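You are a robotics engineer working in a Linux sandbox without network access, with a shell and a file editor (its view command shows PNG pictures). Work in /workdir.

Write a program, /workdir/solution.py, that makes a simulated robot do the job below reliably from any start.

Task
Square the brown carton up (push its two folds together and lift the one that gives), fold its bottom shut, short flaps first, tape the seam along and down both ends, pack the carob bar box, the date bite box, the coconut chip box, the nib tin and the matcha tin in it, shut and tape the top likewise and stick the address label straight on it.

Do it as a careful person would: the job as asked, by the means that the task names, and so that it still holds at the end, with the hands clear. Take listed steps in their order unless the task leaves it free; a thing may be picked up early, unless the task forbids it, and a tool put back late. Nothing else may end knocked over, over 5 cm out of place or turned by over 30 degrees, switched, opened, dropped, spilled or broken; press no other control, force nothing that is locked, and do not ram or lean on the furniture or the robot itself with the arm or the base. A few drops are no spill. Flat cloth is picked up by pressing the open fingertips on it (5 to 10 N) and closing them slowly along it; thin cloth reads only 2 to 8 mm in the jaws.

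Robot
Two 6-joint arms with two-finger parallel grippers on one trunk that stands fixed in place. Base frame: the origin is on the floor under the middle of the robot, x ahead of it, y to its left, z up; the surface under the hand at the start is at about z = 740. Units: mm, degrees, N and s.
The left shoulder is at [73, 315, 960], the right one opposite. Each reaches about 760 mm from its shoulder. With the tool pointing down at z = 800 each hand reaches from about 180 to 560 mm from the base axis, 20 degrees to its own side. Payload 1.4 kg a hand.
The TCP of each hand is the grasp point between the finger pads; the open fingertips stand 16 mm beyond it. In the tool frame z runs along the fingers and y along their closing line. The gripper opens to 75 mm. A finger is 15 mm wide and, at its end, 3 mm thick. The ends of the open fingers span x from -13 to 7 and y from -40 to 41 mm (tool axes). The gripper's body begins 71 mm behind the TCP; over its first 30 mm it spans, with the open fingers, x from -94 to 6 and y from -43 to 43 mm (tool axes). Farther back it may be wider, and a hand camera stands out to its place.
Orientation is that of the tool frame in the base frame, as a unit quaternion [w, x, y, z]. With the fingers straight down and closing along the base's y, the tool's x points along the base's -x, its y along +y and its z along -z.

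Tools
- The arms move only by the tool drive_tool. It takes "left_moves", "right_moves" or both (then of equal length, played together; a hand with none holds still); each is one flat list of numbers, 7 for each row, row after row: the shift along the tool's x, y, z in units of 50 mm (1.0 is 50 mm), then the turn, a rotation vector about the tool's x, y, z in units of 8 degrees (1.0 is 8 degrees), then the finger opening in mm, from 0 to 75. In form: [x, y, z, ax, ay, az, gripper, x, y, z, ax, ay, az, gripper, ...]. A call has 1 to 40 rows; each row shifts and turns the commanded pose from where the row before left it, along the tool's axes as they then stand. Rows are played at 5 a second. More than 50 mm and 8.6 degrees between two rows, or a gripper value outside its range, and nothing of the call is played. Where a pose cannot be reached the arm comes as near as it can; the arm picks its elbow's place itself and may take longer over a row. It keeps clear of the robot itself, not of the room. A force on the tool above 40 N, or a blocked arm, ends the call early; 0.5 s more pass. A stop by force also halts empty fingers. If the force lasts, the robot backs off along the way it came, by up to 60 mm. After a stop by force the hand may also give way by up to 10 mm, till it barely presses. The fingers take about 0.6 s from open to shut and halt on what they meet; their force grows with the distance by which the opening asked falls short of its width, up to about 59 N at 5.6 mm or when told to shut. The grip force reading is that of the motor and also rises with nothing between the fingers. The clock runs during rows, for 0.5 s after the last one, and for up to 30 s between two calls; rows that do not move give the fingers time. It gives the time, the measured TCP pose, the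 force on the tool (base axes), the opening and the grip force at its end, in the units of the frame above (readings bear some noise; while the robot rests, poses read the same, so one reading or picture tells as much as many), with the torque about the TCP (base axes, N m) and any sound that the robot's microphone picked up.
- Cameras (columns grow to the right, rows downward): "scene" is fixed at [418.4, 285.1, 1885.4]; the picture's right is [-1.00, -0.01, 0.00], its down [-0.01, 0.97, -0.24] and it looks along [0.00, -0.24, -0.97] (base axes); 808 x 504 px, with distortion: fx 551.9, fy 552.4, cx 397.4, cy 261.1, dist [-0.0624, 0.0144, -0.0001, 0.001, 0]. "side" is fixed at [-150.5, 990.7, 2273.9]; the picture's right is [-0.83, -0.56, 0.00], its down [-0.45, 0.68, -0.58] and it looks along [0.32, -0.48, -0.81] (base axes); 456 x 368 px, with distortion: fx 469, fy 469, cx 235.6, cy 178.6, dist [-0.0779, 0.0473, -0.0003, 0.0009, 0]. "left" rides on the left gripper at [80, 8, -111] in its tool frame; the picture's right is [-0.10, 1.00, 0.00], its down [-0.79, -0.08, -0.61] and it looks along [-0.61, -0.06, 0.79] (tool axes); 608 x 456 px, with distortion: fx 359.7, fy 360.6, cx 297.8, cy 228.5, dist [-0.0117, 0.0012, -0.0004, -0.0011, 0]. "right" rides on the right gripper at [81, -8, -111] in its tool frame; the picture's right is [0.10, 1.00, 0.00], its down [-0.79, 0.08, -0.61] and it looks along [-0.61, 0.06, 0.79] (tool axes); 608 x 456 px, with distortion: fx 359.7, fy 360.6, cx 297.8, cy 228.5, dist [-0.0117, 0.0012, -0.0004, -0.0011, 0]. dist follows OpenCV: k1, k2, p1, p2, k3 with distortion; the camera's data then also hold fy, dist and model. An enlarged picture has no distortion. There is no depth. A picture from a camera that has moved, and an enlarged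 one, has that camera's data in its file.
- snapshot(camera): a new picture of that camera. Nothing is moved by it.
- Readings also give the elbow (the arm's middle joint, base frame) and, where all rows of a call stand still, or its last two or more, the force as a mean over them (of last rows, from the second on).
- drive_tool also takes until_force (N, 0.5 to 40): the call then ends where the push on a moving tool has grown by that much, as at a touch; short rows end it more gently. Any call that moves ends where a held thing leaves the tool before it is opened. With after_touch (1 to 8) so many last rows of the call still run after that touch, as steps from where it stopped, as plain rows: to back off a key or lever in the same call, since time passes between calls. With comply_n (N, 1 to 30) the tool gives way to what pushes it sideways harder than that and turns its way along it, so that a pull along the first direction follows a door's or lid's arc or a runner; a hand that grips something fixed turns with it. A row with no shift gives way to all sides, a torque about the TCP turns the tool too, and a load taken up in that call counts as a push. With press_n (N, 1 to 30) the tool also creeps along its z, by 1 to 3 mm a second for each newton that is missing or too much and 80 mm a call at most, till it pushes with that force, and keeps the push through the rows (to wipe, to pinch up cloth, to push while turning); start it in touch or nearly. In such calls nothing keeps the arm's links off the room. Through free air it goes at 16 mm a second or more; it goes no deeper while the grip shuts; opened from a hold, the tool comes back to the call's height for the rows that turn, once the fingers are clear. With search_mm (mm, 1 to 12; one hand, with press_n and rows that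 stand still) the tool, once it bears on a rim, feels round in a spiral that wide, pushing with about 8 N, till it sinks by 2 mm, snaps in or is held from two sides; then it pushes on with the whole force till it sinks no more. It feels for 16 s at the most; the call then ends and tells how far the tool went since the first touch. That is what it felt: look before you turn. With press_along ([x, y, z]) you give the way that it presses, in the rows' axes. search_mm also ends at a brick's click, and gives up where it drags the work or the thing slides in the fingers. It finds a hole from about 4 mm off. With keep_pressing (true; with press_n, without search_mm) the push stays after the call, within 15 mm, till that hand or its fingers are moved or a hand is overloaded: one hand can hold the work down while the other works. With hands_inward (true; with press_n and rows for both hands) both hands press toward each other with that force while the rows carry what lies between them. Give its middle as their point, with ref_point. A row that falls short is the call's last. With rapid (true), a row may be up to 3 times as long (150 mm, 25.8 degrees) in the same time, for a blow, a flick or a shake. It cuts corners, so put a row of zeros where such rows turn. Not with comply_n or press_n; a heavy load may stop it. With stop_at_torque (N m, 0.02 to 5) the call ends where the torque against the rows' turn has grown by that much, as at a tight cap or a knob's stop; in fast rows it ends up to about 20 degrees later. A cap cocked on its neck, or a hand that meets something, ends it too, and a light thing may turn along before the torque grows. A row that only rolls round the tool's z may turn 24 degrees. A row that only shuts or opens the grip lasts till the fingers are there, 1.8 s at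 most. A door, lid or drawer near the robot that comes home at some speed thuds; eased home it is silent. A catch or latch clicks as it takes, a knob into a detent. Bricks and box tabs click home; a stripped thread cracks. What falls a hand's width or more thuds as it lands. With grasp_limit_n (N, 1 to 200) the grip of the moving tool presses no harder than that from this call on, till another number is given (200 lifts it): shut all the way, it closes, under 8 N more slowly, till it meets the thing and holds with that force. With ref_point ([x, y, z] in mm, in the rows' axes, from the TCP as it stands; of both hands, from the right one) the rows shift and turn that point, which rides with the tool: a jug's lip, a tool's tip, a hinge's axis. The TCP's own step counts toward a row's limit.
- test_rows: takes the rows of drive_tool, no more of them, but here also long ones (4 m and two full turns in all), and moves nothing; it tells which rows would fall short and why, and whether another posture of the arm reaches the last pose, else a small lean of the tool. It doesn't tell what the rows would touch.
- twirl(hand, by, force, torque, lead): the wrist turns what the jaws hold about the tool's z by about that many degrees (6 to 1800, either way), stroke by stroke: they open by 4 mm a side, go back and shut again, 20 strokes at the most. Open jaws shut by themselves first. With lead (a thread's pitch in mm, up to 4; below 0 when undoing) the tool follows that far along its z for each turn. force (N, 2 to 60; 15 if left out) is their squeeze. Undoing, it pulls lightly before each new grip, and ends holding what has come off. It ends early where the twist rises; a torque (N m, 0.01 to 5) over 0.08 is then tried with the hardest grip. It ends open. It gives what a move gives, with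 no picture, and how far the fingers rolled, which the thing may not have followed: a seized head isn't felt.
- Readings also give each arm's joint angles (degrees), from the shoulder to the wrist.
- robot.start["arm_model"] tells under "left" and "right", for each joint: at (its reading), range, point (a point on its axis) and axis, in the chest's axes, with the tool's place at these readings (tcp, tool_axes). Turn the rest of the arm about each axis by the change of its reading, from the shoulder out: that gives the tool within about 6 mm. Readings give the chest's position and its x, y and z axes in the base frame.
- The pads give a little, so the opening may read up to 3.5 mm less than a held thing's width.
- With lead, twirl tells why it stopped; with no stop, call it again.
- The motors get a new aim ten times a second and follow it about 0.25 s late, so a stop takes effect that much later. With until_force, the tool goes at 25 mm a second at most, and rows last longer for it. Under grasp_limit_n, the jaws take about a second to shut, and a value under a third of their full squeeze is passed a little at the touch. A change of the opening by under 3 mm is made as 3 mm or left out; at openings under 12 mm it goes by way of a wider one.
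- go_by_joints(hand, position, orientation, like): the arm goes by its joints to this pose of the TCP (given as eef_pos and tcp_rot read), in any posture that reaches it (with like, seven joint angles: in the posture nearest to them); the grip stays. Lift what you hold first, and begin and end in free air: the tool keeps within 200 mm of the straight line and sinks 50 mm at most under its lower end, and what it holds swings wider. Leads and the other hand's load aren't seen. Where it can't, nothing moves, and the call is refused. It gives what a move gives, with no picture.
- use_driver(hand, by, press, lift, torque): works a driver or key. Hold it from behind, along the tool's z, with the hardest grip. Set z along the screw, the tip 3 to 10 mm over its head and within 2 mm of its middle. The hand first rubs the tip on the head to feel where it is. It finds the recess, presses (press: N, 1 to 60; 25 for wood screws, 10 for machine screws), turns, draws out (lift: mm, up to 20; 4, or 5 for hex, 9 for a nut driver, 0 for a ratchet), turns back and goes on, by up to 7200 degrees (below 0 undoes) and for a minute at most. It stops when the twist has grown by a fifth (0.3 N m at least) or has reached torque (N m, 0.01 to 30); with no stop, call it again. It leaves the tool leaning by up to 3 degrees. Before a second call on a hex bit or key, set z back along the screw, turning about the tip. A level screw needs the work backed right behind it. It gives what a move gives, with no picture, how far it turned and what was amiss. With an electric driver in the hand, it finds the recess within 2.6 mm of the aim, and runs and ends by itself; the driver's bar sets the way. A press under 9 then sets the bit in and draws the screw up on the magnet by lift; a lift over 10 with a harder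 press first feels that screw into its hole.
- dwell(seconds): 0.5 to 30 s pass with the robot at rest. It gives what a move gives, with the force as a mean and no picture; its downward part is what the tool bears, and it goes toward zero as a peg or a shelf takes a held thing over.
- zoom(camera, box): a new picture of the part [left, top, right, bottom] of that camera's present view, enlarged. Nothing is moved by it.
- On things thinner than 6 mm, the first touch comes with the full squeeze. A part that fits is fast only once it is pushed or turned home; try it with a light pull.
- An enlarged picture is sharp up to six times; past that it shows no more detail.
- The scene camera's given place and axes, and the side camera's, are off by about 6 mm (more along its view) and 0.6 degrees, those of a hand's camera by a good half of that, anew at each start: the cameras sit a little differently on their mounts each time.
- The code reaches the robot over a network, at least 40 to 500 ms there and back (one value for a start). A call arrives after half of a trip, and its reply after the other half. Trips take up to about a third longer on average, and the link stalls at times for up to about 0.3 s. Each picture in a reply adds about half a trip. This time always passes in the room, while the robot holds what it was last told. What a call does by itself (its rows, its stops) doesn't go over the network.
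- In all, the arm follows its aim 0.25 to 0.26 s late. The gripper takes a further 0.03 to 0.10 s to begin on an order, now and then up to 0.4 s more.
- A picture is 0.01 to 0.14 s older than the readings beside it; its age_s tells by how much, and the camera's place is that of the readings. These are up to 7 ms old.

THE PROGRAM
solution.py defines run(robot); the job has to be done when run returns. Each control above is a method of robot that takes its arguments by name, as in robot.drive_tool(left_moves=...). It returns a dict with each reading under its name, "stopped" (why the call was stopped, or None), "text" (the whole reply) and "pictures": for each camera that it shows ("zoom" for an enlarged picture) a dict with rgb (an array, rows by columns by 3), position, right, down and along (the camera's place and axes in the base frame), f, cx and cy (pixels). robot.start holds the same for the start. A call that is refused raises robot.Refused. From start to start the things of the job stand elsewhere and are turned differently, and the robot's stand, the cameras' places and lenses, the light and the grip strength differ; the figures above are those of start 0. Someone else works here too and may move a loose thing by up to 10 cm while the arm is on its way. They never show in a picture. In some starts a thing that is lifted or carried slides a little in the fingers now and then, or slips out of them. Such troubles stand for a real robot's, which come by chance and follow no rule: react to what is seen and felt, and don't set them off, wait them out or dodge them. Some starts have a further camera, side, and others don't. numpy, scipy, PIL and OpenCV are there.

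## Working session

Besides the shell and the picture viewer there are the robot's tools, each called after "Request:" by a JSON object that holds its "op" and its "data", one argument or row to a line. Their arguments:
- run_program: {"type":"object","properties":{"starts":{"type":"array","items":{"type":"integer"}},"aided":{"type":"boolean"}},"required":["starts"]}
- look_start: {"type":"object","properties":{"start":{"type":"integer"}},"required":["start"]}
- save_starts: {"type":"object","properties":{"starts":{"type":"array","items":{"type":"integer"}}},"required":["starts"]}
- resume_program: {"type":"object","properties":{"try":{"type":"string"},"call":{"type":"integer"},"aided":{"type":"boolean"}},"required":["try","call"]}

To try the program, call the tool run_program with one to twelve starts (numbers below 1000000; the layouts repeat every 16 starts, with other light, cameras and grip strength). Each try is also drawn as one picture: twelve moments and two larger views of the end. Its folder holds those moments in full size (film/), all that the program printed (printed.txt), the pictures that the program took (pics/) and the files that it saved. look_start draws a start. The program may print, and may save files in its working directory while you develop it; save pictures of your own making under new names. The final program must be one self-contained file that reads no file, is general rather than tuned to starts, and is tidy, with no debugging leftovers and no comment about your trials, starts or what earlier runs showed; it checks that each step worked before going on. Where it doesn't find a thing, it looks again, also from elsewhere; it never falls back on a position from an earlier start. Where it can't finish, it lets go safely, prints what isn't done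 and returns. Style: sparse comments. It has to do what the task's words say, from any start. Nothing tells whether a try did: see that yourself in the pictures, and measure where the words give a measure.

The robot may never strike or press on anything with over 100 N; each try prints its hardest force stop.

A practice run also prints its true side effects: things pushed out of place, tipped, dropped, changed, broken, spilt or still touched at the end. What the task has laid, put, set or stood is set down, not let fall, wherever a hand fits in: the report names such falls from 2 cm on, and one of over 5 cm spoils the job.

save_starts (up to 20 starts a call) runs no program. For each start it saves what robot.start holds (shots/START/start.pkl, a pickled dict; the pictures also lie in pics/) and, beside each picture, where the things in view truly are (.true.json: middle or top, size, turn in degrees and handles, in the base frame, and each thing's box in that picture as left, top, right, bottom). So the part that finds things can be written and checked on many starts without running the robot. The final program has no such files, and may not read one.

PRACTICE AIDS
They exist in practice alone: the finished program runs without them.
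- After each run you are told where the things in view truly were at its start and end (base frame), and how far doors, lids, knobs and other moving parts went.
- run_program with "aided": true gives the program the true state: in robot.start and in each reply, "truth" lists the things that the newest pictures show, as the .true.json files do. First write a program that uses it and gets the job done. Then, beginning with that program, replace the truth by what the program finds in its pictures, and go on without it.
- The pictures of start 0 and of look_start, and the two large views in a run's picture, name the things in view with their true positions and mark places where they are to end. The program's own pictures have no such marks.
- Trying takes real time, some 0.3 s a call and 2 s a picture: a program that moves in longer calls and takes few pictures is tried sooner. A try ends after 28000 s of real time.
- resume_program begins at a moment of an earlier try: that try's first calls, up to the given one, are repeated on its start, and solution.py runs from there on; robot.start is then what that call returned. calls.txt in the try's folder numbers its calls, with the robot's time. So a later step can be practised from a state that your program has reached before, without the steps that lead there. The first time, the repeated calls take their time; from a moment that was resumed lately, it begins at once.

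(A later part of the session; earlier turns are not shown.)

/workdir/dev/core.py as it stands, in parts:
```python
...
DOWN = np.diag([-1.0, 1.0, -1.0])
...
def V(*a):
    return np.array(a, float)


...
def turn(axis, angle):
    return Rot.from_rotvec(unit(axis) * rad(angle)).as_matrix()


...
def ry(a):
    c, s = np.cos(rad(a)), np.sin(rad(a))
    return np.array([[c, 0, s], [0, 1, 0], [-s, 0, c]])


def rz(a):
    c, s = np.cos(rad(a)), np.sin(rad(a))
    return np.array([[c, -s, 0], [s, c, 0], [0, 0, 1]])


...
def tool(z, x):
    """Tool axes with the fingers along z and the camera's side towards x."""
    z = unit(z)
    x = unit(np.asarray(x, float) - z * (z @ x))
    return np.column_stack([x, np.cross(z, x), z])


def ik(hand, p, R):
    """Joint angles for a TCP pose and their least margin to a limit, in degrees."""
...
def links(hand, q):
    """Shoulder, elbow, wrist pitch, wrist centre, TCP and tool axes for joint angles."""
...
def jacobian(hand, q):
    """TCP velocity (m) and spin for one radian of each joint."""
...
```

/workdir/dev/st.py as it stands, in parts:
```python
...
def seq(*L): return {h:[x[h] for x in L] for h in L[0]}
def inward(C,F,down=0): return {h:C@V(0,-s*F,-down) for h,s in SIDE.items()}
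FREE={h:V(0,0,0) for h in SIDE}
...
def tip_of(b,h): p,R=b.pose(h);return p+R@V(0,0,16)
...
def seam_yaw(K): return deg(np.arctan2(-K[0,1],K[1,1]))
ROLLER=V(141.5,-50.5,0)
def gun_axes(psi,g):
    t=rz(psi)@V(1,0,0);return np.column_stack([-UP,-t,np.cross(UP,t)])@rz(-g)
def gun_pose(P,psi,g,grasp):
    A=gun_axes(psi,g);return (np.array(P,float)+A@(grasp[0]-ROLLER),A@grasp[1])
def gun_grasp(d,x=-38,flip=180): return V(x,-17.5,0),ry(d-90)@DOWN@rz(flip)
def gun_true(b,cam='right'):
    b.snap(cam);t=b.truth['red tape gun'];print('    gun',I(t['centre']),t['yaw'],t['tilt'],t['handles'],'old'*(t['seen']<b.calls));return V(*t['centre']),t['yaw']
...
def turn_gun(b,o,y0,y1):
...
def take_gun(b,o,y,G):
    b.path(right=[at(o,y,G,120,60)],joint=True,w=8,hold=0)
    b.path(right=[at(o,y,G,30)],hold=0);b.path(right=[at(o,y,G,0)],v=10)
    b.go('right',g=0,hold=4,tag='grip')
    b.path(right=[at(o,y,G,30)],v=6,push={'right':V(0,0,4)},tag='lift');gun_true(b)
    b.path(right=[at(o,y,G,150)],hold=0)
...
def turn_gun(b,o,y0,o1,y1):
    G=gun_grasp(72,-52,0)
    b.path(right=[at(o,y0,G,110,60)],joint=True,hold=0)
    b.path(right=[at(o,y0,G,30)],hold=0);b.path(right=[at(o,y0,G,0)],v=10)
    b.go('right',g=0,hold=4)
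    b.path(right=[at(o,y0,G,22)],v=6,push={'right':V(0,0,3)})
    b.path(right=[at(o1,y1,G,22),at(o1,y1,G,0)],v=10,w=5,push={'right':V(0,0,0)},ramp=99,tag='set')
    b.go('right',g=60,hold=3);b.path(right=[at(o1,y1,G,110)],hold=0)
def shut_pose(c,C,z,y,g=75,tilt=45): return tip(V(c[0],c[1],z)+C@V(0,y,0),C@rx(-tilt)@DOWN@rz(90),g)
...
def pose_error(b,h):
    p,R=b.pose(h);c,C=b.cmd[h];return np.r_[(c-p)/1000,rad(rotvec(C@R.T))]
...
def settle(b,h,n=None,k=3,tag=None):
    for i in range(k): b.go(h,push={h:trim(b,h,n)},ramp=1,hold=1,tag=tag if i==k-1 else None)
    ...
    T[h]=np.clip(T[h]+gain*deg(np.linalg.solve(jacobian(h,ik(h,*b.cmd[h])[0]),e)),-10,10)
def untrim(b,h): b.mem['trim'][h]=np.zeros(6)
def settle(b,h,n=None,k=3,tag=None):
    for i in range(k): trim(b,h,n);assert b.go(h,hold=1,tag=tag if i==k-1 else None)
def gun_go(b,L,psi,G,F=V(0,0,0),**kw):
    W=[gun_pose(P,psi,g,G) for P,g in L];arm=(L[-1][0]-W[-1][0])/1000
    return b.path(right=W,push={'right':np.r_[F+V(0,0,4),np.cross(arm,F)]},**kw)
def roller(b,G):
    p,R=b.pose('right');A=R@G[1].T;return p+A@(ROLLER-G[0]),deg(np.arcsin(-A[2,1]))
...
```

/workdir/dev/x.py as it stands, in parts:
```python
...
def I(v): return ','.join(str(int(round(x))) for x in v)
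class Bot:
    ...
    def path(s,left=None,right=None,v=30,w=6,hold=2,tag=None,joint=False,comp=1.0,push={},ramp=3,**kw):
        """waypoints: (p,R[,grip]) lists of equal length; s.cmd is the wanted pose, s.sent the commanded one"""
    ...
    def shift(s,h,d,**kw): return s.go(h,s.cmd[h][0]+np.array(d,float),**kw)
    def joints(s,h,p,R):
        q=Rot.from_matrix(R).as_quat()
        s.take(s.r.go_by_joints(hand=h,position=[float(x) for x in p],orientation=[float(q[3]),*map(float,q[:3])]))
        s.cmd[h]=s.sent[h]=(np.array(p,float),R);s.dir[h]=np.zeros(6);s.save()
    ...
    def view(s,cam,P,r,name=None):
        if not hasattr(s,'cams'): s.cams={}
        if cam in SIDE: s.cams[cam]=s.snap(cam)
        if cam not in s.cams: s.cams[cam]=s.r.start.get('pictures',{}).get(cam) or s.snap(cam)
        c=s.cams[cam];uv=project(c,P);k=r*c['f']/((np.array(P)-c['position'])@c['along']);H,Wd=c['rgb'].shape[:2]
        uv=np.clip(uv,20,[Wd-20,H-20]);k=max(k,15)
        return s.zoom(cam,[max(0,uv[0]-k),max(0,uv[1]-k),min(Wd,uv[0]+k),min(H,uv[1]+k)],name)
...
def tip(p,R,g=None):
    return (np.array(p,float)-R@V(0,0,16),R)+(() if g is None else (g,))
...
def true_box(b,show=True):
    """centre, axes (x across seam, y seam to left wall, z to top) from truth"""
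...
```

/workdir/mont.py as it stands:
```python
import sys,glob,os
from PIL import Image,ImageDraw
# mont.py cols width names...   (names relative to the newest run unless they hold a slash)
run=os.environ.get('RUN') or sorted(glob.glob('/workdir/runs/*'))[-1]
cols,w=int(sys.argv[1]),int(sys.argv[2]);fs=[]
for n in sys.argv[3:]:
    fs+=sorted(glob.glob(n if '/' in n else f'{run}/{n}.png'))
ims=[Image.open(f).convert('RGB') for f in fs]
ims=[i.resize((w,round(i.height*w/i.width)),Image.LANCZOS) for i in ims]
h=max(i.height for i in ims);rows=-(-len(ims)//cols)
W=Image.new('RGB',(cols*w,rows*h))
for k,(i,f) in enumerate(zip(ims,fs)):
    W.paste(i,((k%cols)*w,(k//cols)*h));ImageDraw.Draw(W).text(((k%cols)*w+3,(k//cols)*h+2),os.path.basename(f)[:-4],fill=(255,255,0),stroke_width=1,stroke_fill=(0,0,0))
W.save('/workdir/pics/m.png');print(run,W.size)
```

```bash
cd /workdir; cat >> dev/core.py <<'EOF'


def chain(a, b, n, r0, r1=None):
    return np.column_stack([np.linspace(a, b, n), np.linspace(r0, r0 if r1 is None else r1, n)])


def placed(balls, p, R):
    return np.column_stack([p + balls[:, :3] @ R.T, balls[:, 3]])


def hand_balls(g=0):
    w = g / 2
    parts = [chain(V(-44, 0, -166), V(-44, 0, -120), 3, 33), chain(V(-20, 0, -125), V(65, 0, -113), 4, 7),
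             [[80, 0, -111, 19]]]
    for s in (1, -1):
        parts += [chain(V(-76, s * 25, -86), V(-12, s * 25, -86), 3, 20),
                  chain(V(-3, s * (w + 2), 11), V(-8, s * (w + 14), -62), 5, 6, 14),
                  chain(V(-22, s * (w + 5), -15), V(-72, s * (w + 14), -64), 4, 8, 14)]
    return np.vstack(parts)


def arm_balls(hand, p, R, g=0):
    a, b, c, w, p, R = links(hand, ik(hand, p, R)[0])
    return np.vstack([chain(a, b, 6, 42), chain(b, c, 6, 42, 36), chain(c, w, 3, 36), placed(hand_balls(g), p, R)])


def gap(A, B):
    return np.min(np.linalg.norm(A[:, None, :3] - B[None, :, :3], axis=2) - A[:, None, 3] - B[None, :, 3])


def box_gap(A, centre, axes, half):
    d = np.abs((A[:, :3] - centre) @ axes) - half
    return np.min(np.linalg.norm(np.maximum(d, 0), axis=1) + np.minimum(d.max(1), 0) - A[:, 3])


def trunk_gap(A):
    return min(box_gap(A[2:], V(0, 0, 885), np.eye(3), V(170, 430, 35)), np.min(np.hypot(A[:, 0], A[:, 1]) - A[:, 3]) - 28)
EOF
cat > dev/s1.py <<'EOF'
from st import *
GUN=np.vstack([chain(V(-138,-17.5,0),V(-30,-17.5,0),5,18),[[37,8.5,0,58]],chain(V(100,-25,0),V(141,-50,0),3,28)])
def hold2(c,C,z,y,az,tilt,roll):
    R=C@rz(az)@ry(-tilt)@DOWN@rz(roll);return tip(V(c[0],c[1],z)+C@V(58,y,0),R)
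def test(c,psi,top,d,g0):
    C=rz(psi-90);t=C[:,1];G=gun_grasp(d,-38);P=lambda y,z:V(c[0],c[1],z)+t*y
    L=[(-140,top-60,g0),(-125,top+12,g0),(-30,top+12,-20),(60,top+12,-50),(125,top,-57),(125,top-60,-57),(165,top-60,-57)]
    m=[];B=[]
    for y,z,g in L:
        p,R=gun_pose(P(y,z),psi,g,G);m.append(ik('right',p,R)[1]);A=gun_axes(psi,g)
        B.append(np.vstack([arm_balls('right',p,R,22),placed(GUN,P(y,z)-A@ROLLER,A)]))
    tr=min(trunk_gap(x) for x in B)
    p,R,_=shut_pose(c,C,top,50);l1=ik('left',p,R)[1];a=arm_balls('left',p,R,55);g1=min(gap(a,x) for x in B[:2])
    best=(-99,)
    for az in(-100,-115,-130,-145):
        for tilt in(30,45):
            for y in(0,50):
                p,R=hold2(c,C,top,y,az,tilt,0);k=ik('left',p,R)[1];a=arm_balls('left',p,R)
                g=min(gap(a[:-26],x) for x in B[2:]);g2=min(gap(a[-26:],x) for x in B[2:])
                s=min(k*3,g,g2+15)
                if s>best[0]:best=(round(s),az,tilt,y,round(k),round(g),round(g2))
    return round(min(m)),round(tr),round(l1),round(g1),best
if __name__=='__main__':
  for top in(919,):
    for c in[(430,30),(460,0),(430,-60),(470,-70),(430,-130)]:
        for psi in(135,145,155,165):
            print(c,psi,test(c,psi,top,80,20))
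EOF
cd dev; python3 s1.py
```

```text
(430, 30) 135 (36, -1, 51, 146, (-21, -115, 45, 50, 53, -21, -28))
(430, 30) 145 (37, -14, 50, 146, (-11, -130, 45, 50, 51, -11, -23))
(430, 30) 155 (14, -22, 52, 146, (28, -145, 45, 0, 49, 38, 13))
(430, 30) 165 (-16, -12, 55, 146, (28, -145, 45, 0, 55, 38, 13))
(460, 0) 135 (40, 18, 61, 146, (-8, -130, 45, 50, 43, 5, -23))
(460, 0) 145 (27, 10, 60, 146, (5, -115, 45, 0, 63, 5, 1))
(460, 0) 155 (-3, 6, 62, 146, (28, -145, 45, 0, 48, 38, 13))
(460, 0) 165 (-33, 18, 65, 146, (28, -145, 45, 0, 56, 38, 13))
(430, -60) 135 (34, 2, 64, 146, (5, -115, 45, 0, 62, 5, 1))
(430, -60) 145 (27, -14, 65, 146, (28, -145, 45, 0, 43, 38, 13))
(430, -60) 155 (13, 0, 68, 146, (28, -145, 45, 0, 55, 38, 13))
(430, -60) 165 (-17, 0, 61, 146, (28, -145, 45, 0, 62, 38, 13))
(470, -70) 135 (33, 31, 74, 146, (-1, -145, 45, 50, 23, 1, -16))
(470, -70) 145 (19, 23, 74, 146, (28, -145, 45, 0, 19, 37, 13))
(470, -70) 155 (-11, 21, 71, 146, (28, -145, 45, 0, 40, 38, 13))
(470, -70) 165 (-43, 24, 63, 146, (28, -145, 45, 0, 58, 38, 13))
(430, -130) 135 (26, 4, 73, 146, (22, -130, 45, 0, 26, 22, 10))
(430, -130) 145 (15, 7, 70, 146, (28, -145, 45, 0, 26, 38, 13))
(430, -130) 155 (3, 11, 65, 146, (28, -145, 45, 0, 45, 38, 13))
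(430, -130) 165 (-33, 7, 55, 116, (28, -145, 45, 0, 61, 38, 13))
```

```bash
cd /workdir; cat >> dev/st.py <<'EOF'
def side_on(n,lam,phi,sign):
    u=turn(n,phi)@-UP;return tool(np.cos(rad(lam))*u+np.sin(rad(lam))*n,sign*np.cross(u,n))
def clamp_plan(path,half,lams=(45,55,65)):
    """path: (point between the tips, seam yaw); best hand attitudes in the box's frame"""
    out={}
    for h,s in SIDE.items():
        best=(-1e9,)
        for lam in lams:
            for phi in range(-75,76,15):
                for sign in(1,-1):
                    R=side_on(V(0,-s,0),lam,phi,sign);m=1e9
                    for c,yaw in path:
                        p,Q=tip(c+rz(yaw)@V(0,s*half,0),rz(yaw)@R);B=placed(hand_balls(),p,Q)[:7+1]
                        m=min(m,ik(h,p,Q)[1],(np.min(B[:,2]-B[:,3])-815),trunk_gap(B))
                    if min(m,30)+lam/10-abs(phi)/30>best[0]: best=(min(m,30)+lam/10-abs(phi)/30,R,lam,phi,sign,round(m))
        out[h]=best[1];print(h,best[2:])
    return out
def clamp_at(A,c,yaw,gap,up=0): return {h:tip(c+rz(yaw)@V(0,s*(113.5+gap),up),rz(yaw)@A[h],0) for h,s in SIDE.items()}
def grab(b,A,c,yaw,F):
    for h in SIDE: untrim(b,h)
    b.path(**seq(clamp_at(A,c,yaw,45,70)),joint=True,hold=0,push=FREE)
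    b.path(**seq(clamp_at(A,c,yaw,20)),v=20,hold=0)
    b.path(**seq(clamp_at(A,c,yaw,-3)),v=5,hold=0)
    b.path(**seq(clamp_at(A,c,yaw,-3)),push=inward(rz(yaw),F),ramp=4,hold=4,tag='clamp')
def let_go(b,A,c,yaw):
    b.path(**seq(clamp_at(A,c,yaw,3)),push=FREE,ramp=4,hold=3)
    b.path(**seq(clamp_at(A,c,yaw,25),clamp_at(A,c,yaw,45,90)),v=15,hold=0)
def move_box(b,c,yaw,c2,yaw2,F=14,lift=0):
    A=clamp_plan([(c,yaw),(c2,yaw2)],118);grab(b,A,c,yaw,F);true_box(b)
    if lift: b.path(**seq(clamp_at(A,c,yaw,-3,lift)),v=6,tag='lift');true_box(b)
    ks=np.linspace(0,1,4)[1:]
    for k in ks: b.path(**seq(clamp_at(A,c+(c2-c)*k,yaw+(yaw2-yaw)*k,-3,lift)),v=10,w=4,push=inward(rz(yaw+(yaw2-yaw)*k),F),ramp=99,hold=0)
    b.path(**seq(clamp_at(A,c2,yaw2,-3)),v=5,tag='there');true_box(b);b.view('scene',c2,300,'m')
    let_go(b,A,c2,yaw2)
EOF
sed -i "s/def untrim(b,h): b.mem\['trim'\]\[h\]=np.zeros(6)/def untrim(b,h): b.mem.setdefault('trim',{k:np.zeros(6) for k in SIDE})[h]=np.zeros(6)/" dev/st.py
cat > solution.py <<'EOF'
import sys;sys.path.insert(0,'/workdir/dev')
from st import *
def run(robot):
    b=Bot(robot);c,K=true_box(b)
    b.path(left=[(b.cmd['left'][0]+V(-40,90,40),None)],right=[(b.cmd['right'][0]+V(-30,-140,30),None)],hold=0)
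    move_box(b,V(c[0],c[1],895),seam_yaw(K),V(455,-50,895),56,lift=20);c,K=true_box(b)
EOF
```

```text
(no output)
```

Request:
{"op": "resume_program", "data": {
  "try": "045_start9",
  "call": 107,
  "aided": true
}}

```text
start 9: the program ran to its end; ended at 172 s after 24 calls; force stops 0; side effects: none; picture: runs/054_start9/film.png
truly, at the start (base frame, mm): brown carton middle [396.0, -24.0, 742.0], turned -99.0 degrees; carob bar box middle [319.0, 270.0, 764.0], turned -92.0 degrees; brown carton inside top [352.0, -18.0, 818.0], turned -99.0 degrees; date bite box middle [399.0, 267.0, 766.0], turned -92.0 degrees; coconut chip box middle [474.0, 265.0, 766.0], turned -92.0 degrees; nib tin middle [547.0, 308.0, 767.0], turned -92.0 degrees; matcha tin middle [544.0, 218.0, 767.0], turned -92.0 degrees; address label middle [749.0, -386.0, 815.0], turned -64.0 degrees; brown carton front bottom flap middle [308.0, -11.0, 742.0], turned to 0.0 degrees (shut 90.0, open 0.0); brown carton left bottom flap middle [317.0, 23.0, 748.0], turned to 0.0 degrees (shut 90.0, open 0.0); brown carton back bottom flap middle [285.0, -159.0, 751.0], turned to 0.0 degrees (shut 90.0, open 0.0); brown carton left wall middle [401.0, 10.0, 748.0], turned to 2.0 degrees (shut 90.0, open 0.0); brown carton back wall middle [373.0, -172.0, 751.0], turned to 178.0 degrees (shut 90.0, open 0.0); brown carton front top flap middle [484.0, -38.0, 742.0], turned to 0.0 degrees (shut 90.0, open 0.0); brown carton left top flap middle [485.0, -3.0, 748.0], turned to 0.0 degrees (shut 90.0, open 0.0); brown carton back top flap middle [461.0, -186.0, 751.0], turned to 0.0 degrees (shut 90.0, open 0.0)
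truly, at the end (base frame, mm): brown carton middle [434.0, -84.0, 866.0], turned -30.0 degrees; carob bar box middle [319.0, 270.0, 764.0], turned -92.0 degrees; brown carton inside top [472.0, -18.0, 911.0], turned -30.0 degrees; date bite box middle [399.0, 267.0, 766.0], turned -92.0 degrees; coconut chip box middle [474.0, 265.0, 766.0], turned -92.0 degrees; nib tin middle [547.0, 308.0, 767.0], turned -92.0 degrees; matcha tin middle [544.0, 218.0, 767.0], turned -92.0 degrees; address label middle [749.0, -386.0, 815.0], turned -64.0 degrees; brown carton right wall middle [570.0, -75.0, 866.0], turned to 89.2 degrees (shut 90.0, open 0.0); brown carton left bottom flap middle [409.0, 18.0, 915.0], turned to 87.5 degrees (shut 90.0, open 0.0); brown carton right bottom flap middle [537.0, -55.0, 912.0], turned to 91.3 degrees (shut 90.0, open 0.0); brown carton left wall middle [377.0, 38.0, 866.0], turned to 89.2 degrees (shut 90.0, open 0.0); brown carton right top flap middle [570.0, -75.0, 782.0], turned to -0.1 degrees (shut 90.0, open 0.0); brown carton front bottom flap middle [447.0, -61.0, 944.0], turned to 44.6 degrees (shut 90.0, open 0.0); brown carton back bottom flap middle [498.0, 22.0, 942.0], turned to 49.2 degrees (shut 90.0, open 0.0); brown carton left top flap middle [377.0, 37.0, 782.0], turned to 1.3 degrees (shut 90.0, open 0.0)
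truly, parts that move: brown carton front bottom flap turns from 90 (shut) to 0 (open) degrees: 0 at the start, 0 to 47 on the way, 44.6 at the end; brown carton left bottom flap turns from 90 (shut) to 0 (open) degrees: 0 at the start, 0 to 96.4 on the way, 87.5 at the end; brown carton back bottom flap turns from 90 (shut) to 0 (open) degrees: 0 at the start, 0 to 49.6 on the way, 49.2 at the end; brown carton left wall turns from 90 (shut) to 0 (open) degrees: 2 at the start, 2 to 89.2 on the way, 89.2 at the end; brown carton back wall turns from 90 (shut) to 0 (open) degrees: 178 at the start, 91 to 178 on the way, 91 at the end; brown carton front top flap turns from 90 (shut) to 0 (open) degrees: 0 at the start, 0 to 0 on the way, 0 at the end; brown carton left top flap turns from 90 (shut) to 0 (open) degrees: 0 at the start, 0 to 1.3 on the way, 1.3 at the end; brown carton back top flap turns from 90 (shut) to 0 (open) degrees: 0 at the start, 0 to 1.5 on the way, 1.5 at the end
resumed at 107 err 0.8
    box 402,-35,865 seam 15 roll 0 top [   0    0 -100] n 9 bb50 fb47 lb89 rb92 bt2 lw87 rw87
left (45, 15, 1, 30)
right (45, -75, -1, -39)
[clamp] #114 | l 366,83,905 e-3,1,-1 r1 F-6,15,0 w0 | r 420,-152,896 e-4,3,-2 r1 F5,-13,-1 w0
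    box 402,-33,867 seam 16 roll 0 top [   0    0 -100] n 9 bb50 fb47 lb89 rb92 lt1 lw87 rw87
[lift] #117 | l 354,84,916 e-14,2,-10 r5 F-3,10,-6 w0 | r 419,-147,917 e-4,8,-1 r1 F2,-10,-4 w0
    box 395,-30,882 seam 19 roll -3 top [   0   -5 -100] n 9 bb50 fb47 lb89 rb92 lt1 lw87 rw87
  !! reach right -38.0 [ 549.9 -127.2  917.9] [   2.4   80.6   15.2  126.    14.2 -122. ]
  !! reach right -37.5 [ 549.9 -127.2  912.9] [   2.4   81.1   15.2  125.5   14.2 -122. ]
[there] #123 | l 379,5,943 e27,-10,37 r8 F0,1,3 w0 | r 582,-93,847 e32,34,-51 r31 F5,-1,1 w0
    box 476,-21,866 seam 60 roll 0 top [   1    0 -100] n 9 bb49 fb45 lb87 rb92 rt-0 lw89 rw89
  !! reach right -38.4 [ 554.9 -130.5  897.9] [   2.    82.7   15.2  125.    14.5 -123.1]
  !! reach right -74.8 [ 589.7 -154.   987.9] [  -0.5   75.5   15.2  138.5   16.3 -129.6]
    box 473,-19,866 seam 60 roll 0 top [   0    0 -100] n 9 bb49 fb45 lb88 rb91 lt1 rt-0 lw89 rw89
```

```bash
cd /workdir; cat >> dev/st.py <<'EOF'
ATT=np.array([rz(a)@ry(-t)@DOWN@rz(r) for t in range(0,91,10) for a in range(0,360,15 if t else 360) for r in range(0,360,20)])
def box_gaps(Q,rad_,centre,half):
    d=np.abs(Q-centre)-half
    return np.min(np.linalg.norm(np.maximum(d,0),axis=-1)+np.minimum(d.max(-1),0)-rad_,axis=-1)
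def attitude(h,frames,n,solids,lam=30,floor=812,show=True):
    """tool axes in a local frame for a fingertip at its origin that pushes along n, clear of solids (centre, half sizes)"""
    B=hand_balls();B=B[B[:,2]<-5];Q=np.einsum('nij,kj->nki',ATT,B[:,:3]-V(0,0,16))
    clear=np.min([box_gaps(Q,B[:,3],*s) for s in solids],0);slope=deg(np.arcsin(np.clip(ATT[:,:,2]@n,-1,1)))
    low=np.min((Q[...,2]-B[:,3])[:,B[:,2]<-60],1)+min(f[0][2] for f in frames)-floor
    best=(-1e9,)
    for i in np.flatnonzero((clear>4)&(slope>lam)&(low>0)):
        s=min(clear[i],14)+min(slope[i],55)/4;m=25
        for o,C in frames:
            m=min(m,ik(h,*tip(o,C@ATT[i]))[1])
            if s+m<best[0]: break
        else: best=(s+m,ATT[i],m,clear[i],slope[i])
    if show:print(h,I(best[2:]),'z',I(best[1][:,2]*100),'x',I(best[1][:,0]*100))
    return best[1],best[2]
EOF
cat > dev/s2.py <<'EOF'
from st import *
import time
for path in([(V(402,-35,895),15),(V(455,-50,895),56)],[(V(400,-30,895),20),(V(460,0,895),60)],[(V(400,-30,895),20),(V(440,-110,895),50)],[(V(400,30,825),20),(V(455,-50,825),56)]):
  print(path)
  for ax,half,oth in((V(0,1,0),113.5,V(78,113.5,130)),(V(1,0,0),78.5,V(78.5,113.5,130))):
    t=time.time()
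    for h,s in SIDE.items():
        attitude(h,[(c+rz(y)@ax*s*(half+5),rz(y)) for c,y in path],-s*ax,[(-s*ax*(half+3)+V(0,0,-60),oth)])
    print(round(time.time()-t,2))
EOF
cd dev; python3 s2.py
```

```text
[(array([402., -35., 895.]), 15), (array([455., -50., 895.]), 56)]
left 25,12,60 z 0,-87,-50 x -87,25,-43
right -15,6,33 z 54,54,-64 x 45,45,77
0.09
left -1,9,30 z -50,-87,0 x -85,49,-17
right 25,12,60 z 87,0,-50 x -38,-64,-66
0.08
[(array([400., -30., 895.]), 20), (array([460.,   0., 895.]), 60)]
left 25,12,60 z 0,-87,-50 x 64,38,-66
right -25,6,33 z 54,54,-64 x 45,45,77
0.09
left 3,9,30 z -50,-87,0 x -85,49,-17
right 24,14,65 z 91,-24,-34 x -40,-25,-88
0.08
[(array([400., -30., 895.]), 20), (array([ 440., -110.,  895.]), 50)]
left 25,15,70 z 0,-94,-34 x -34,32,-88
right 0,8,33 z 54,54,-64 x 19,67,72
0.08
left 3,9,30 z -50,-87,0 x -85,49,-17
right 24,11,60 z 87,0,-50 x -50,0,-87
0.08
[(array([400.,  30., 825.]), 20), (array([455., -50., 825.]), 56)]
left 23,12,60 z 0,-87,-50 x -64,38,-66
right -22,10,33 z 54,54,-64 x -11,80,59
0.05
left -8,10,33 z -54,-54,-64 x -80,11,59
right 25,11,57 z 84,22,-50 x -20,-72,-66
0.05
```

```bash
cd /workdir; cat >> dev/st.py <<'EOF'
def trim(b,h,n=None,gain=0.7,arm=V(0,0,0)):
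    e=pose_error(b,h)
    if n is not None:e[:3]-=n*(n@(e[:3]+np.cross(e[3:],arm/1000)))
    T=b.mem.setdefault('trim',{k:np.zeros(6) for k in SIDE})
    T[h]=np.clip(T[h]+gain*deg(np.linalg.solve(jacobian(h,ik(h,*b.cmd[h])[0]),e)),-8,8)
def hold_shut(b,c,C,z,y,F=16):
    untrim(b,'left')
    b.path(left=[shut_pose(c,C,z+85,y)],joint=True,hold=0,push={'left':V(0,0,0)});b.path(left=[shut_pose(c,C,z+50,y)],v=15);settle(b,'left',None,1)
    for dz,f in((35,0),(20,.2),(8,.45),(0,.75),(0,1)):
        b.path(left=[shut_pose(c,C,z+dz,y)],v=10,hold=1,push={'left':V(0,0,-F*f)},ramp=2);trim(b,'left',UP,.5)
    b.go('left',g=60,hold=3,tag='shut')
def tape(b,c,yaw,top,G,look=False):
    C=rz(yaw);t=C[:,1];psi=yaw+90;P=lambda y,z:V(c[0],c[1],top+z)+t*y
    def go(L,F,tag=None,n=None,name=None,gain=.6,**kw):
        assert gun_go(b,[(P(y,z),g) for y,z,g in L],psi,G,F[0]*t+F[1]*UP,**kw);p,g=roller(b,G);p=C.T@(p-P(0,0));snd=''.join(re.findall('heard: (.*)',b.last['text']))
        if gain:trim(b,'right',n,gain,P(*L[-1][:2])-b.cmd['right'][0])
        if tag and look: cc,K=true_box(b,False);print(f'{tag} #{b.calls} roller {I(p)} g{g:.0f} {snd} | box',I(C.T@(cc-c)),round(seam_yaw(K)))
        if name and look:b.view('side',P(0,0),200,name)
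        return p
    go([(-170,40,10)],(0,0),joint=True);go([(-145,-60,12)],(0,0),'near',v=15);go([(-135,-60,12)],(0,0))
    p=go([(-120,-60,12)],(3,0),'touch',t,v=4,hold=3);y0=p[1]
    go([(y0,-60,12)],(8,0),'press',t);go([(y0,-35,12)],(8,0),'up',t,v=5)
    p=go([(y0,-9,12)],(8,0),'up',t,v=5,name='t0');y0=p[1]
    go([(y0-2,-9,12)],(0,0),gain=0,hold=1)
    go([(y0-2,8,12),(y0+5,17,12),(y0+20,17,12)],(0,0),'round',v=5)
    p=go([(y0+20,9,12)],(0,-3),'touch',UP,v=4,hold=3);z0=p[2]
    go([(y0+20,z0,12)],(0,-7),'press',UP)
    for y,g in((-70,5),(-40,-2),(-15,-10)): go([(y,z0,g)],(0,-7),'top',UP,v=6,w=3)
    untrim(b,'left');b.go('left',push={'left':V(0,0,0)},hold=2);b.shift('left',t*10+UP*25,v=10,hold=0)
    H=lambda x,y,z:tip(P(y,z)+C[:,0]*x,C@rz(-145)@ry(-45)@DOWN,0)
    b.path(left=[H(60,60,25),H(58,20,20),H(58,20,-2)],v=10,w=6);b.go('left',push={'left':V(0,0,-20)},ramp=4,hold=4,tag='hold')
    for y,g in((15,-20),(45,-35),(75,-50),(y0+228,-57)): p=go([(y,z0,g)],(0,-7),'top',UP,v=6,w=3)
    y1=y0+251+2;z0=p[2]
    go([(y0+228,z0+2,-57)],(0,0),gain=0,hold=1)
    go([(y1-5,z0+3,-57),(y1+7,z0-8,-57),(y1+7,z0-22,-57)],(0,0),'round',v=5,name='t1')
    p=go([(y1-4,z0-22,-57)],(-3,0),'touch',t,v=4,hold=3);y1=p[1]
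    go([(y1,z0-22,-57)],(-8,0),'press',t)
    for z in(-45,-70):go([(y1,z0+z,-57)],(-8,0),'down',t,v=5)
    go([(y1+2,z0-70,-57)],(0,0),gain=0,hold=1,name='t2');go([(y1+45,z0-60,-50)],(0,0),'cut',v=6)
    go([(y1+45,z0+10,-30)],(0,0),'off',name='t3')
    b.go('left',push={'left':V(0,0,0)},hold=2);b.shift('left',C[:,0]*40+UP*50,hold=0)
EOF
cat > solution.py <<'EOF'
import sys;sys.path.insert(0,'/workdir/dev')
from st import *
def run(robot):
    b=Bot(robot);c,K=true_box(b);C=rz(seam_yaw(K))
    b.joints('right',V(330,-380,1000),ry(-20)@DOWN)
    o,y=V(451,-451,777),23
    turn_gun(b,o,y,V(440,-430,777),60);o,y=gun_true(b);G=gun_grasp(80,-38)
    take_gun(b,o,y,G)
    hold_shut(b,c,C,919,50);c,K=true_box(b)
    tape(b,c,seam_yaw(K),919,G,True);b.view('scene',c+UP*50,180,'t4');b.view('side',c+UP*50,180,'t5')
EOF
grep -n "" runs/054_start9/calls.txt | tail -4
```

```text
128:128 169.6 s drive_tool
129:129 172.0 s drive_tool
130:130 172.1 s snapshot
131:131 172.2 s snapshot
```

Request:
{"op": "resume_program", "data": {
  "try": "054_start9",
  "call": 129,
  "aided": true
}}

```text
start 9: the program ran to its end; ended at 296 s after 115 calls; force stops 0; side effects: parcel left is still touched; parcel left top is still touched; tape gun is still touched; picture: runs/055_start9/film.png
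truly, at the start (base frame, mm): brown carton middle [396.0, -24.0, 742.0], turned -99.0 degrees; carob bar box middle [319.0, 270.0, 764.0], turned -92.0 degrees; brown carton inside top [352.0, -18.0, 818.0], turned -99.0 degrees; date bite box middle [399.0, 267.0, 766.0], turned -92.0 degrees; coconut chip box middle [474.0, 265.0, 766.0], turned -92.0 degrees; nib tin middle [547.0, 308.0, 767.0], turned -92.0 degrees; matcha tin middle [544.0, 218.0, 767.0], turned -92.0 degrees; address label middle [749.0, -386.0, 815.0], turned -64.0 degrees; brown carton front bottom flap middle [308.0, -11.0, 742.0], turned to 0.0 degrees (shut 90.0, open 0.0); brown carton left bottom flap middle [317.0, 23.0, 748.0], turned to 0.0 degrees (shut 90.0, open 0.0); brown carton back bottom flap middle [285.0, -159.0, 751.0], turned to 0.0 degrees (shut 90.0, open 0.0); brown carton left wall middle [401.0, 10.0, 748.0], turned to 2.0 degrees (shut 90.0, open 0.0); brown carton back wall middle [373.0, -172.0, 751.0], turned to 178.0 degrees (shut 90.0, open 0.0); brown carton front top flap middle [484.0, -38.0, 742.0], turned to 0.0 degrees (shut 90.0, open 0.0); brown carton left top flap middle [485.0, -3.0, 748.0], turned to 0.0 degrees (shut 90.0, open 0.0); brown carton back top flap middle [461.0, -186.0, 751.0], turned to 0.0 degrees (shut 90.0, open 0.0)
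truly, at the end (base frame, mm): carob bar box middle [319.0, 271.0, 764.0], turned -92.0 degrees; brown carton inside top [284.0, 106.0, 915.0], turned -14.0 degrees; date bite box middle [399.0, 268.0, 766.0], turned -92.0 degrees; coconut chip box middle [474.0, 265.0, 766.0], turned -92.0 degrees; nib tin middle [547.0, 308.0, 767.0], turned -92.0 degrees; matcha tin middle [544.0, 218.0, 767.0], turned -92.0 degrees; address label middle [749.0, -386.0, 815.0], turned -64.0 degrees; red tape gun middle [362.0, 36.0, 1031.0], turned -40.0 degrees; brown carton right bottom flap middle [352.0, 87.0, 919.0], turned to 91.3 degrees (shut 90.0, open 0.0); brown carton front bottom flap middle [275.0, 69.0, 922.0], turned to 90.1 degrees (shut 90.0, open 0.0); brown carton right wall middle [391.0, 78.0, 874.0], turned to 92.4 degrees (shut 90.0, open 0.0); brown carton back bottom flap middle [287.0, 145.0, 920.0], turned to 90.0 degrees (shut 90.0, open 0.0); brown carton left bottom flap middle [210.0, 126.0, 914.0], turned to 89.8 degrees (shut 90.0, open 0.0); brown carton right top flap middle [394.0, 75.0, 789.0], turned to -0.1 degrees (shut 90.0, open 0.0); brown carton back wall middle [298.0, 180.0, 868.0], turned to 87.6 degrees (shut 90.0, open 0.0); brown carton left wall middle [174.0, 132.0, 866.0], turned to 92.4 degrees (shut 90.0, open 0.0)
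truly, parts that move: brown carton front bottom flap turns from 90 (shut) to 0 (open) degrees: 0 at the start, 0 to 90.3 on the way, 90.1 at the end; brown carton left bottom flap turns from 90 (shut) to 0 (open) degrees: 0 at the start, 0 to 96.4 on the way, 89.8 at the end; brown carton back bottom flap turns from 90 (shut) to 0 (open) degrees: 0 at the start, 0 to 90.3 on the way, 90 at the end; brown carton left wall turns from 90 (shut) to 0 (open) degrees: 2 at the start, 2 to 92.4 on the way, 92.4 at the end; brown carton back wall turns from 90 (shut) to 0 (open) degrees: 178 at the start, 87.6 to 178 on the way, 87.6 at the end; brown carton front top flap turns from 90 (shut) to 0 (open) degrees: 0 at the start, 0 to 0 on the way, 0 at the end; brown carton left top flap turns from 90 (shut) to 0 (open) degrees: 0 at the start, 0 to 1.3 on the way, 1.3 at the end; brown carton back top flap turns from 90 (shut) to 0 (open) degrees: 0 at the start, 0 to 7.6 on the way, 6 at the end
resumed at 129 err 0.2
    box 473,-19,866 seam 60 roll 0 top [   0    0 -100] n 9 bb49 fb45 lb88 rb91 lt1 rt-0 lw89 rw89
[set] #138 | r 428,-487,776 e-1,-3,-1 r1 F2,-2,5 w22
    gun 439,-432,777 60.0 0 [[408.0, -522.0, 777.0]] 
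[grip] #145 | r 434,-474,776 e-1,-1,-1 r1 F-2,2,3 w22
[lift] #146 | r 434,-479,803 e-1,-5,-4 r2 F0,0,-7 w22
    gun 437,-436,800 60.0 2 [[406.0, -525.0, 803.0]] 
[shut] #157 | l 428,8,935 e8,-4,5 r2 F-1,1,14 w60
    box 474,-19,865 seam 60 roll 0 top [  -1    1 -100] n 8 bb90 fb90 lb90 rb91 bt1 lt1 lw89
  !! reach right -2.8 [ 664.7 -137.7 1124.1] [ 2.3 59.2 15.2 34.2 32.4 -5.7]
near #163 roller 0,-149,-64 g13  | box 0,0,0 60
touch #167 roller 4,-120,-60 g12  | box 0,1,0 60
press #170 roller 5,-115,-58 g13  | box 1,1,0 60
up #173 roller 4,-94,-36 g15 rip | box 1,23,0 61
up #176 roller 4,-94,-1 g13 rip | box 1,23,0 61
round #182 roller -13,-72,14 g9  | box 1,23,0 61
touch #185 roller -9,-71,12 g10  | box 1,23,0 61
press #188 roller 2,-84,12 g10  | box 1,23,0 61
top #191 roller -8,-98,-33 g4 rip | box 1,23,0 61
top #194 roller -7,-76,-26 g-6 rip | box 2,42,0 60
top #197 roller -8,-25,-27 g-10  | box 2,92,0 59
[hold] #201 | l 461,84,844 e-24,31,-84 r15 F0,0,2 w0
top #204 roller -27,80,-57 g-9 snap | box -9,202,1 63
top #207 roller -38,64,-69 g-29  | box -6,211,6 67
top #210 roller -38,55,-48 g-50  | box 0,212,1 69
top #213 roller -30,91,-18 g-64  | box 7,214,0 71
round #217 roller -35,96,-19 g-69  | box 9,216,1 72
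touch #221 roller -38,96,-18 g-69  | box 9,215,0 72
press #224 roller -20,56,-42 g-58  | box 10,215,0 73
down #227 roller -24,42,-55 g-58  | box 10,215,0 73
down #230 roller -17,27,-54 g-58  | box 7,210,6 75
cut #235 roller -1,67,-61 g-48  | box 11,218,0 75
off #238 roller -24,99,-31 g-32  | box 9,228,4 77
```

```bash
cd /workdir; python3 mont.py 3 450 t0 t1 t2 t3 t4 t5
```

```text
/workdir/runs/055_start9 (1350, 736)
```

View /workdir/pics/m.png

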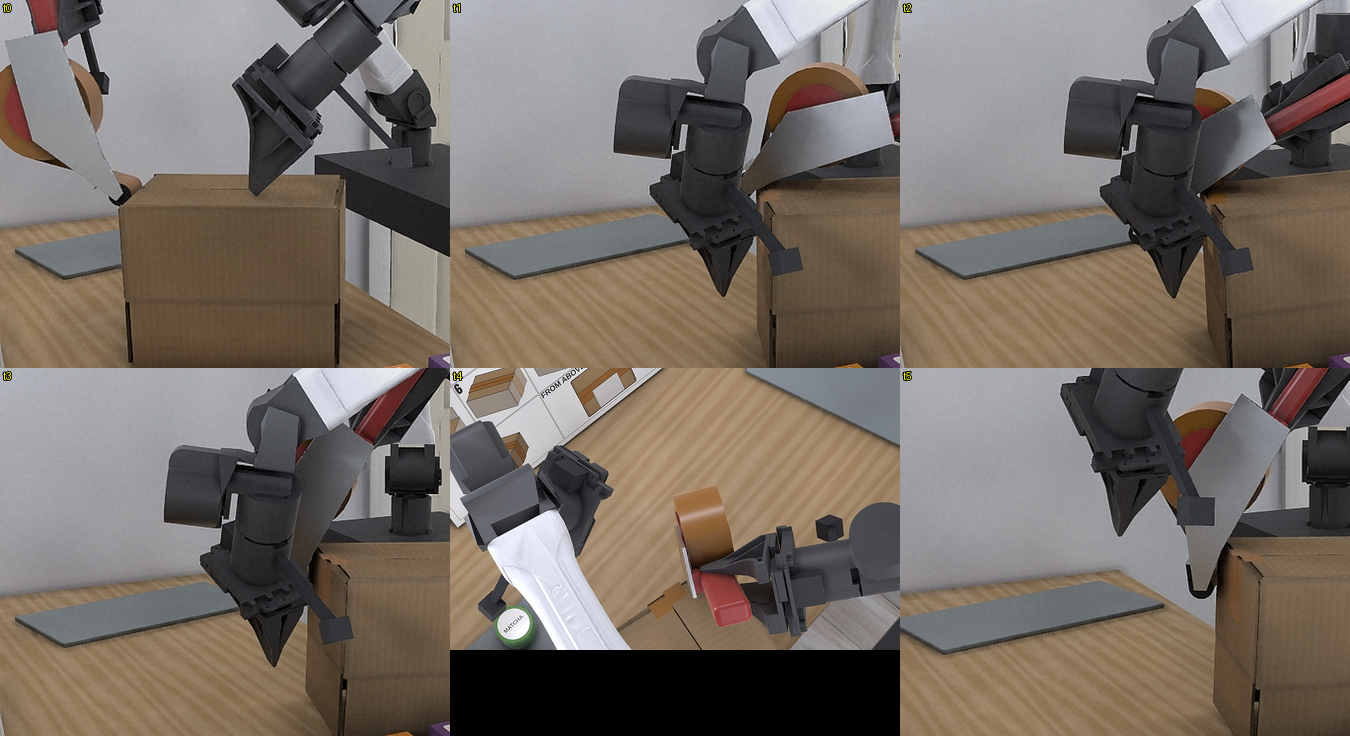

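```bash
cd /workdir; python3 mont.py 2 450 runs/053_start9/a[01].png
```

```text
/workdir/runs/055_start9 (900, 282)
```

View /workdir/pics/m.png

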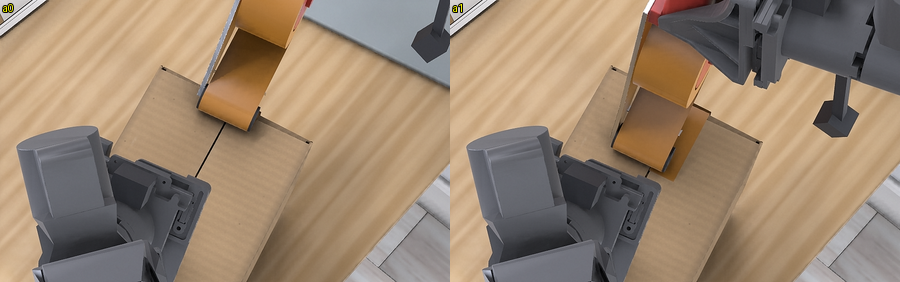

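```bash
cd /workdir; cat >> dev/st.py <<'EOF'
def tape(b,c,yaw,top,G,look=False,N=8,D=20):
    C=rz(yaw);t=C[:,1];psi=yaw+90;P=lambda y,z:V(c[0],c[1],top+z)+t*y;hold=[D]
    def go(L,F,tag=None,n=None,name=None,gain=.5,back=0,**kw):
        W=[gun_pose(P(y,z),psi,g,G) for y,z,g in L];arm=P(*L[-1][:2])-W[-1][0];F=F[0]*t+F[1]*UP
        assert b.path(right=W,left=[(None,None)],push={'right':np.r_[F+V(0,0,4),np.cross(arm/1000,F)],'left':-back*t-hold[0]*UP},**kw)
        p,g=roller(b,G);p=C.T@(p-P(0,0));snd=''.join(re.findall('heard: (.*)',b.last['text']))
        if gain:trim(b,'right',n,gain,arm)
        if tag and look: cc,K=true_box(b,False);print(f'{tag} #{b.calls} roller {I(p)} g{g:.0f} {snd} | box',I(C.T@(cc-c)),round(seam_yaw(K)),'L',I(C.T@(tip_of(b,'left')-P(0,0))))
        if name and look:b.view('side',P(0,0),200,name)
        return p
    go([(-160,40,10)],(0,0),joint=True);go([(-145,-60,10)],(0,0),v=15);go([(-135,-60,10)],(0,0),'near');free=b.mem['trim']['right'].copy()
    p=go([(-120,-60,10)],(3,0),'touch',t,v=4,hold=3,back=2);y0=p[1]
    go([(y0,-60,10)],(N,0),'press',t,back=N-2);go([(y0,-35,10)],(N,0),'up',t,v=5,back=N-2)
    p=go([(y0,-12,10)],(N,0),'up',t,v=5,back=N-2,name='t0');y0=p[1];b.mem['trim']['right']=free.copy()
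    p=go([(y0,0,10),(y0+2,8,10),(y0+8,14,10),(y0+20,15,10)],(1.5,0),'round',v=4,gain=0,ramp=4)
    assert p[1]>y0+14
    p=go([(y0+34,10,10)],(2,-N+1),'press',UP,v=3,ramp=3);z0=p[2];assert z0>3
    for y,g in((-65,4),(-40,-3),(-15,-10)): p=go([(y,z0,g)],(1,-N+1),'top',UP,v=6,w=3);assert p[2]>z0-8
    untrim(b,'left');b.go('left',push={'left':V(0,0,0)},hold=2);b.shift('left',t*10+UP*25,v=10,hold=0)
    H=lambda x,y,z:tip(P(y,z)+C[:,0]*x,C@rz(-145)@ry(-45)@DOWN,0)
    b.path(left=[H(60,60,25),H(56,20,20)],v=10,w=6);settle(b,'left',None,1);b.path(left=[H(56,20,-2)],v=6);b.go('left',push={'left':V(0,0,-D)},ramp=4,hold=4,tag='hold')
    for y,g in((15,-20),(45,-35),(75,-50),(y0+226,-57)): p=go([(y,z0,g)],(0,-N+1),'top',UP,v=6,w=3)
    y1=y0+251+2;z0=p[2]
    go([(y0+230,z0,-57)],(0,0),gain=0,hold=1)
    go([(y1-5,z0+2,-57),(y1+7,z0-8,-57),(y1+7,z0-22,-57)],(0,0),'round',v=5,name='t1')
    p=go([(y1-4,z0-22,-57)],(-3,0),'touch',t,v=4,hold=3,back=-2);y1=p[1];assert p[2]<z0-14
    go([(y1,z0-28,-57)],(-N,-1),'press',t,back=2-N,v=2)
    for z in(-50,-72):go([(y1,z0+z,-57)],(-N,0),'down',t,v=5,back=2-N)
    go([(y1+2,z0-72,-57)],(0,0),gain=0,hold=1,name='t2');go([(y1+45,z0-62,-50)],(0,0),'cut',v=6)
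    go([(y1+45,z0+10,-30)],(0,0),'off',name='t3')
    untrim(b,'left');b.go('left',push={'left':V(0,0,0)},hold=2);b.shift('left',C[:,0]*40+UP*50,hold=0)
EOF
cat > solution.py <<'EOF'
import sys;sys.path.insert(0,'/workdir/dev')
from st import *
def run(robot):
    b=Bot(robot);G=gun_grasp(80,-38);c,K=true_box(b)
    tape(b,c,seam_yaw(K),919,G,True);b.view('scene',c+UP*50,180,'t4');b.view('side',c+UP*50,180,'t5')
EOF
```

```text
(no output)
```

Request:
{"op": "resume_program", "data": {
  "try": "055_start9",
  "call": 157,
  "aided": true
}}

```text
start 9: the program ran to its end; ended at 297 s after 85 calls; force stops 0; side effects: tape gun is still touched; picture: runs/056_start9/film.png
truly, at the start (base frame, mm): brown carton middle [396.0, -24.0, 742.0], turned -99.0 degrees; carob bar box middle [319.0, 270.0, 764.0], turned -92.0 degrees; brown carton inside top [352.0, -18.0, 818.0], turned -99.0 degrees; date bite box middle [399.0, 267.0, 766.0], turned -92.0 degrees; coconut chip box middle [474.0, 265.0, 766.0], turned -92.0 degrees; nib tin middle [547.0, 308.0, 767.0], turned -92.0 degrees; matcha tin middle [544.0, 218.0, 767.0], turned -92.0 degrees; address label middle [749.0, -386.0, 815.0], turned -64.0 degrees; brown carton front bottom flap middle [308.0, -11.0, 742.0], turned to 0.0 degrees (shut 90.0, open 0.0); brown carton left bottom flap middle [317.0, 23.0, 748.0], turned to 0.0 degrees (shut 90.0, open 0.0); brown carton back bottom flap middle [285.0, -159.0, 751.0], turned to 0.0 degrees (shut 90.0, open 0.0); brown carton left wall middle [401.0, 10.0, 748.0], turned to 2.0 degrees (shut 90.0, open 0.0); brown carton back wall middle [373.0, -172.0, 751.0], turned to 178.0 degrees (shut 90.0, open 0.0); brown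 carton front top flap middle [484.0, -38.0, 742.0], turned to 0.0 degrees (shut 90.0, open 0.0); brown carton left top flap middle [485.0, -3.0, 748.0], turned to 0.0 degrees (shut 90.0, open 0.0); brown carton back top flap middle [461.0, -186.0, 751.0], turned to 0.0 degrees (shut 90.0, open 0.0)
truly, at the end (base frame, mm): brown carton middle [429.0, -84.0, 866.0], turned -27.0 degrees; carob bar box middle [319.0, 270.0, 764.0], turned -92.0 degrees; brown carton inside top [464.0, -16.0, 911.0], turned -27.0 degrees; date bite box middle [399.0, 267.0, 766.0], turned -92.0 degrees; coconut chip box middle [474.0, 265.0, 766.0], turned -92.0 degrees; nib tin middle [547.0, 308.0, 767.0], turned -92.0 degrees; matcha tin middle [544.0, 218.0, 767.0], turned -92.0 degrees; address label middle [749.0, -386.0, 815.0], turned -64.0 degrees; red tape gun middle [286.0, 88.0, 1075.0], turned -31.0 degrees; brown carton back bottom flap middle [483.0, 18.0, 917.0], turned to 90.3 degrees (shut 90.0, open 0.0); brown carton back wall middle [501.0, 52.0, 866.0], turned to 90.8 degrees (shut 90.0, open 0.0); brown carton left bottom flap middle [399.0, 17.0, 913.0], turned to 90.1 degrees (shut 90.0, open 0.0); brown carton right bottom flap middle [531.0, -49.0, 912.0], turned to 91.3 degrees (shut 90.0, open 0.0); brown carton front bottom flap middle [447.0, -50.0, 917.0], turned to 90.3 degrees (shut 90.0, open 0.0); brown carton left wall middle [366.0, 35.0, 866.0], turned to 89.2 degrees (shut 90.0, open 0.0); brown carton back top flap middle [501.0, 53.0, 778.0], turned to -1.0 degrees (shut 90.0, open 0.0)
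truly, parts that move: brown carton front bottom flap turns from 90 (shut) to 0 (open) degrees: 0 at the start, 0 to 90.3 on the way, 90.3 at the end; brown carton left bottom flap turns from 90 (shut) to 0 (open) degrees: 0 at the start, 0 to 90.1 on the way, 90.1 at the end; brown carton back bottom flap turns from 90 (shut) to 0 (open) degrees: 0 at the start, 0 to 90.3 on the way, 90.3 at the end; brown carton left wall turns from 90 (shut) to 0 (open) degrees: 2 at the start, 2 to 89.3 on the way, 89.2 at the end; brown carton back wall turns from 90 (shut) to 0 (open) degrees: 178 at the start, 90.7 to 178 on the way, 90.8 at the end; brown carton front top flap turns from 90 (shut) to 0 (open) degrees: 0 at the start, 0 to 0 on the way, 0 at the end; brown carton left top flap turns from 90 (shut) to 0 (open) degrees: 0 at the start, 0 to 1.3 on the way, 1.3 at the end; brown carton back top flap turns from 90 (shut) to 0 (open) degrees: 0 at the start, -1 to 0 on the way, -1 at the end
resumed at 157 err 0.5
    box 473,-19,865 seam 60 roll 0 top [  -1    0 -100] n 9 bb90 fb90 lb90 rb91 lt1 lw89 rw89
  !! reach right -2.8 [ 662.5 -132.3 1127.8] [ 2.9 58.8 15.2 34.4 32.9 -5.4]
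near #164 roller 0,-132,-62 g11  | box 0,0,0 59 L -1,42,4
touch #167 roller 1,-121,-60 g10  | box 0,0,0 59 L 0,41,4
press #170 roller 4,-116,-58 g11  | box 0,0,0 59 L 0,38,5
up #173 roller 5,-99,-38 g13 rip | box 2,17,0 61 L 0,38,5
up #176 roller 4,-99,-4 g11 rip | box 2,17,0 61 L 0,38,5
round #181 roller -2,-60,15 g13  | box 2,17,0 61 L -1,40,2
press #184 roller 1,-53,12 g12 rip | box 2,17,0 61 L -1,40,2
top #187 roller 1,-55,12 g6  | box 2,17,0 61 L -1,40,2
top #190 roller 1,-48,12 g-4 rip | box 2,17,0 61 L -1,40,2
top #193 roller 2,-18,13 g-10 rip | box 2,17,0 61 L -1,40,2
[hold] #199 | l 480,52,928 e-4,1,0 r2 F-4,4,24 w0
top #202 roller -2,7,12 g-21 rip, rip | box -3,17,0 61 L 55,24,-2
top #205 roller -1,47,11 g-34 rip, rip | box -3,17,0 61 L 55,24,-2
top #208 roller 0,77,9 g-49 rip | box -3,17,0 61 L 55,24,-2
top #211 roller -1,127,9 g-56 rip, rip | box -3,17,0 61 L 55,24,-2
round #215 roller -1,162,-10 g-58  | box -3,17,0 61 L 55,24,-2
touch #219 roller -5,143,-12 g-59  | box -3,16,0 62 L 54,23,-2
press #222 roller -3,133,-16 g-58 rip | box -3,8,0 63 L 53,6,1
down #225 roller 1,133,-30 g-58 rip | box -2,8,0 63 L 53,6,1
down #228 roller 2,133,-58 g-58  | box -2,8,0 63 L 52,6,1
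cut #233 roller 2,186,-61 g-49  | box -2,8,0 63 L 55,-6,3
off #236 roller -5,186,13 g-30  | box -2,8,0 63 L 54,-6,3
```

```bash
cd /workdir; python3 mont.py 3 450 t0 t1 t2 t3 t4 t5
```

```text
/workdir/runs/056_start9 (1350, 736)
```

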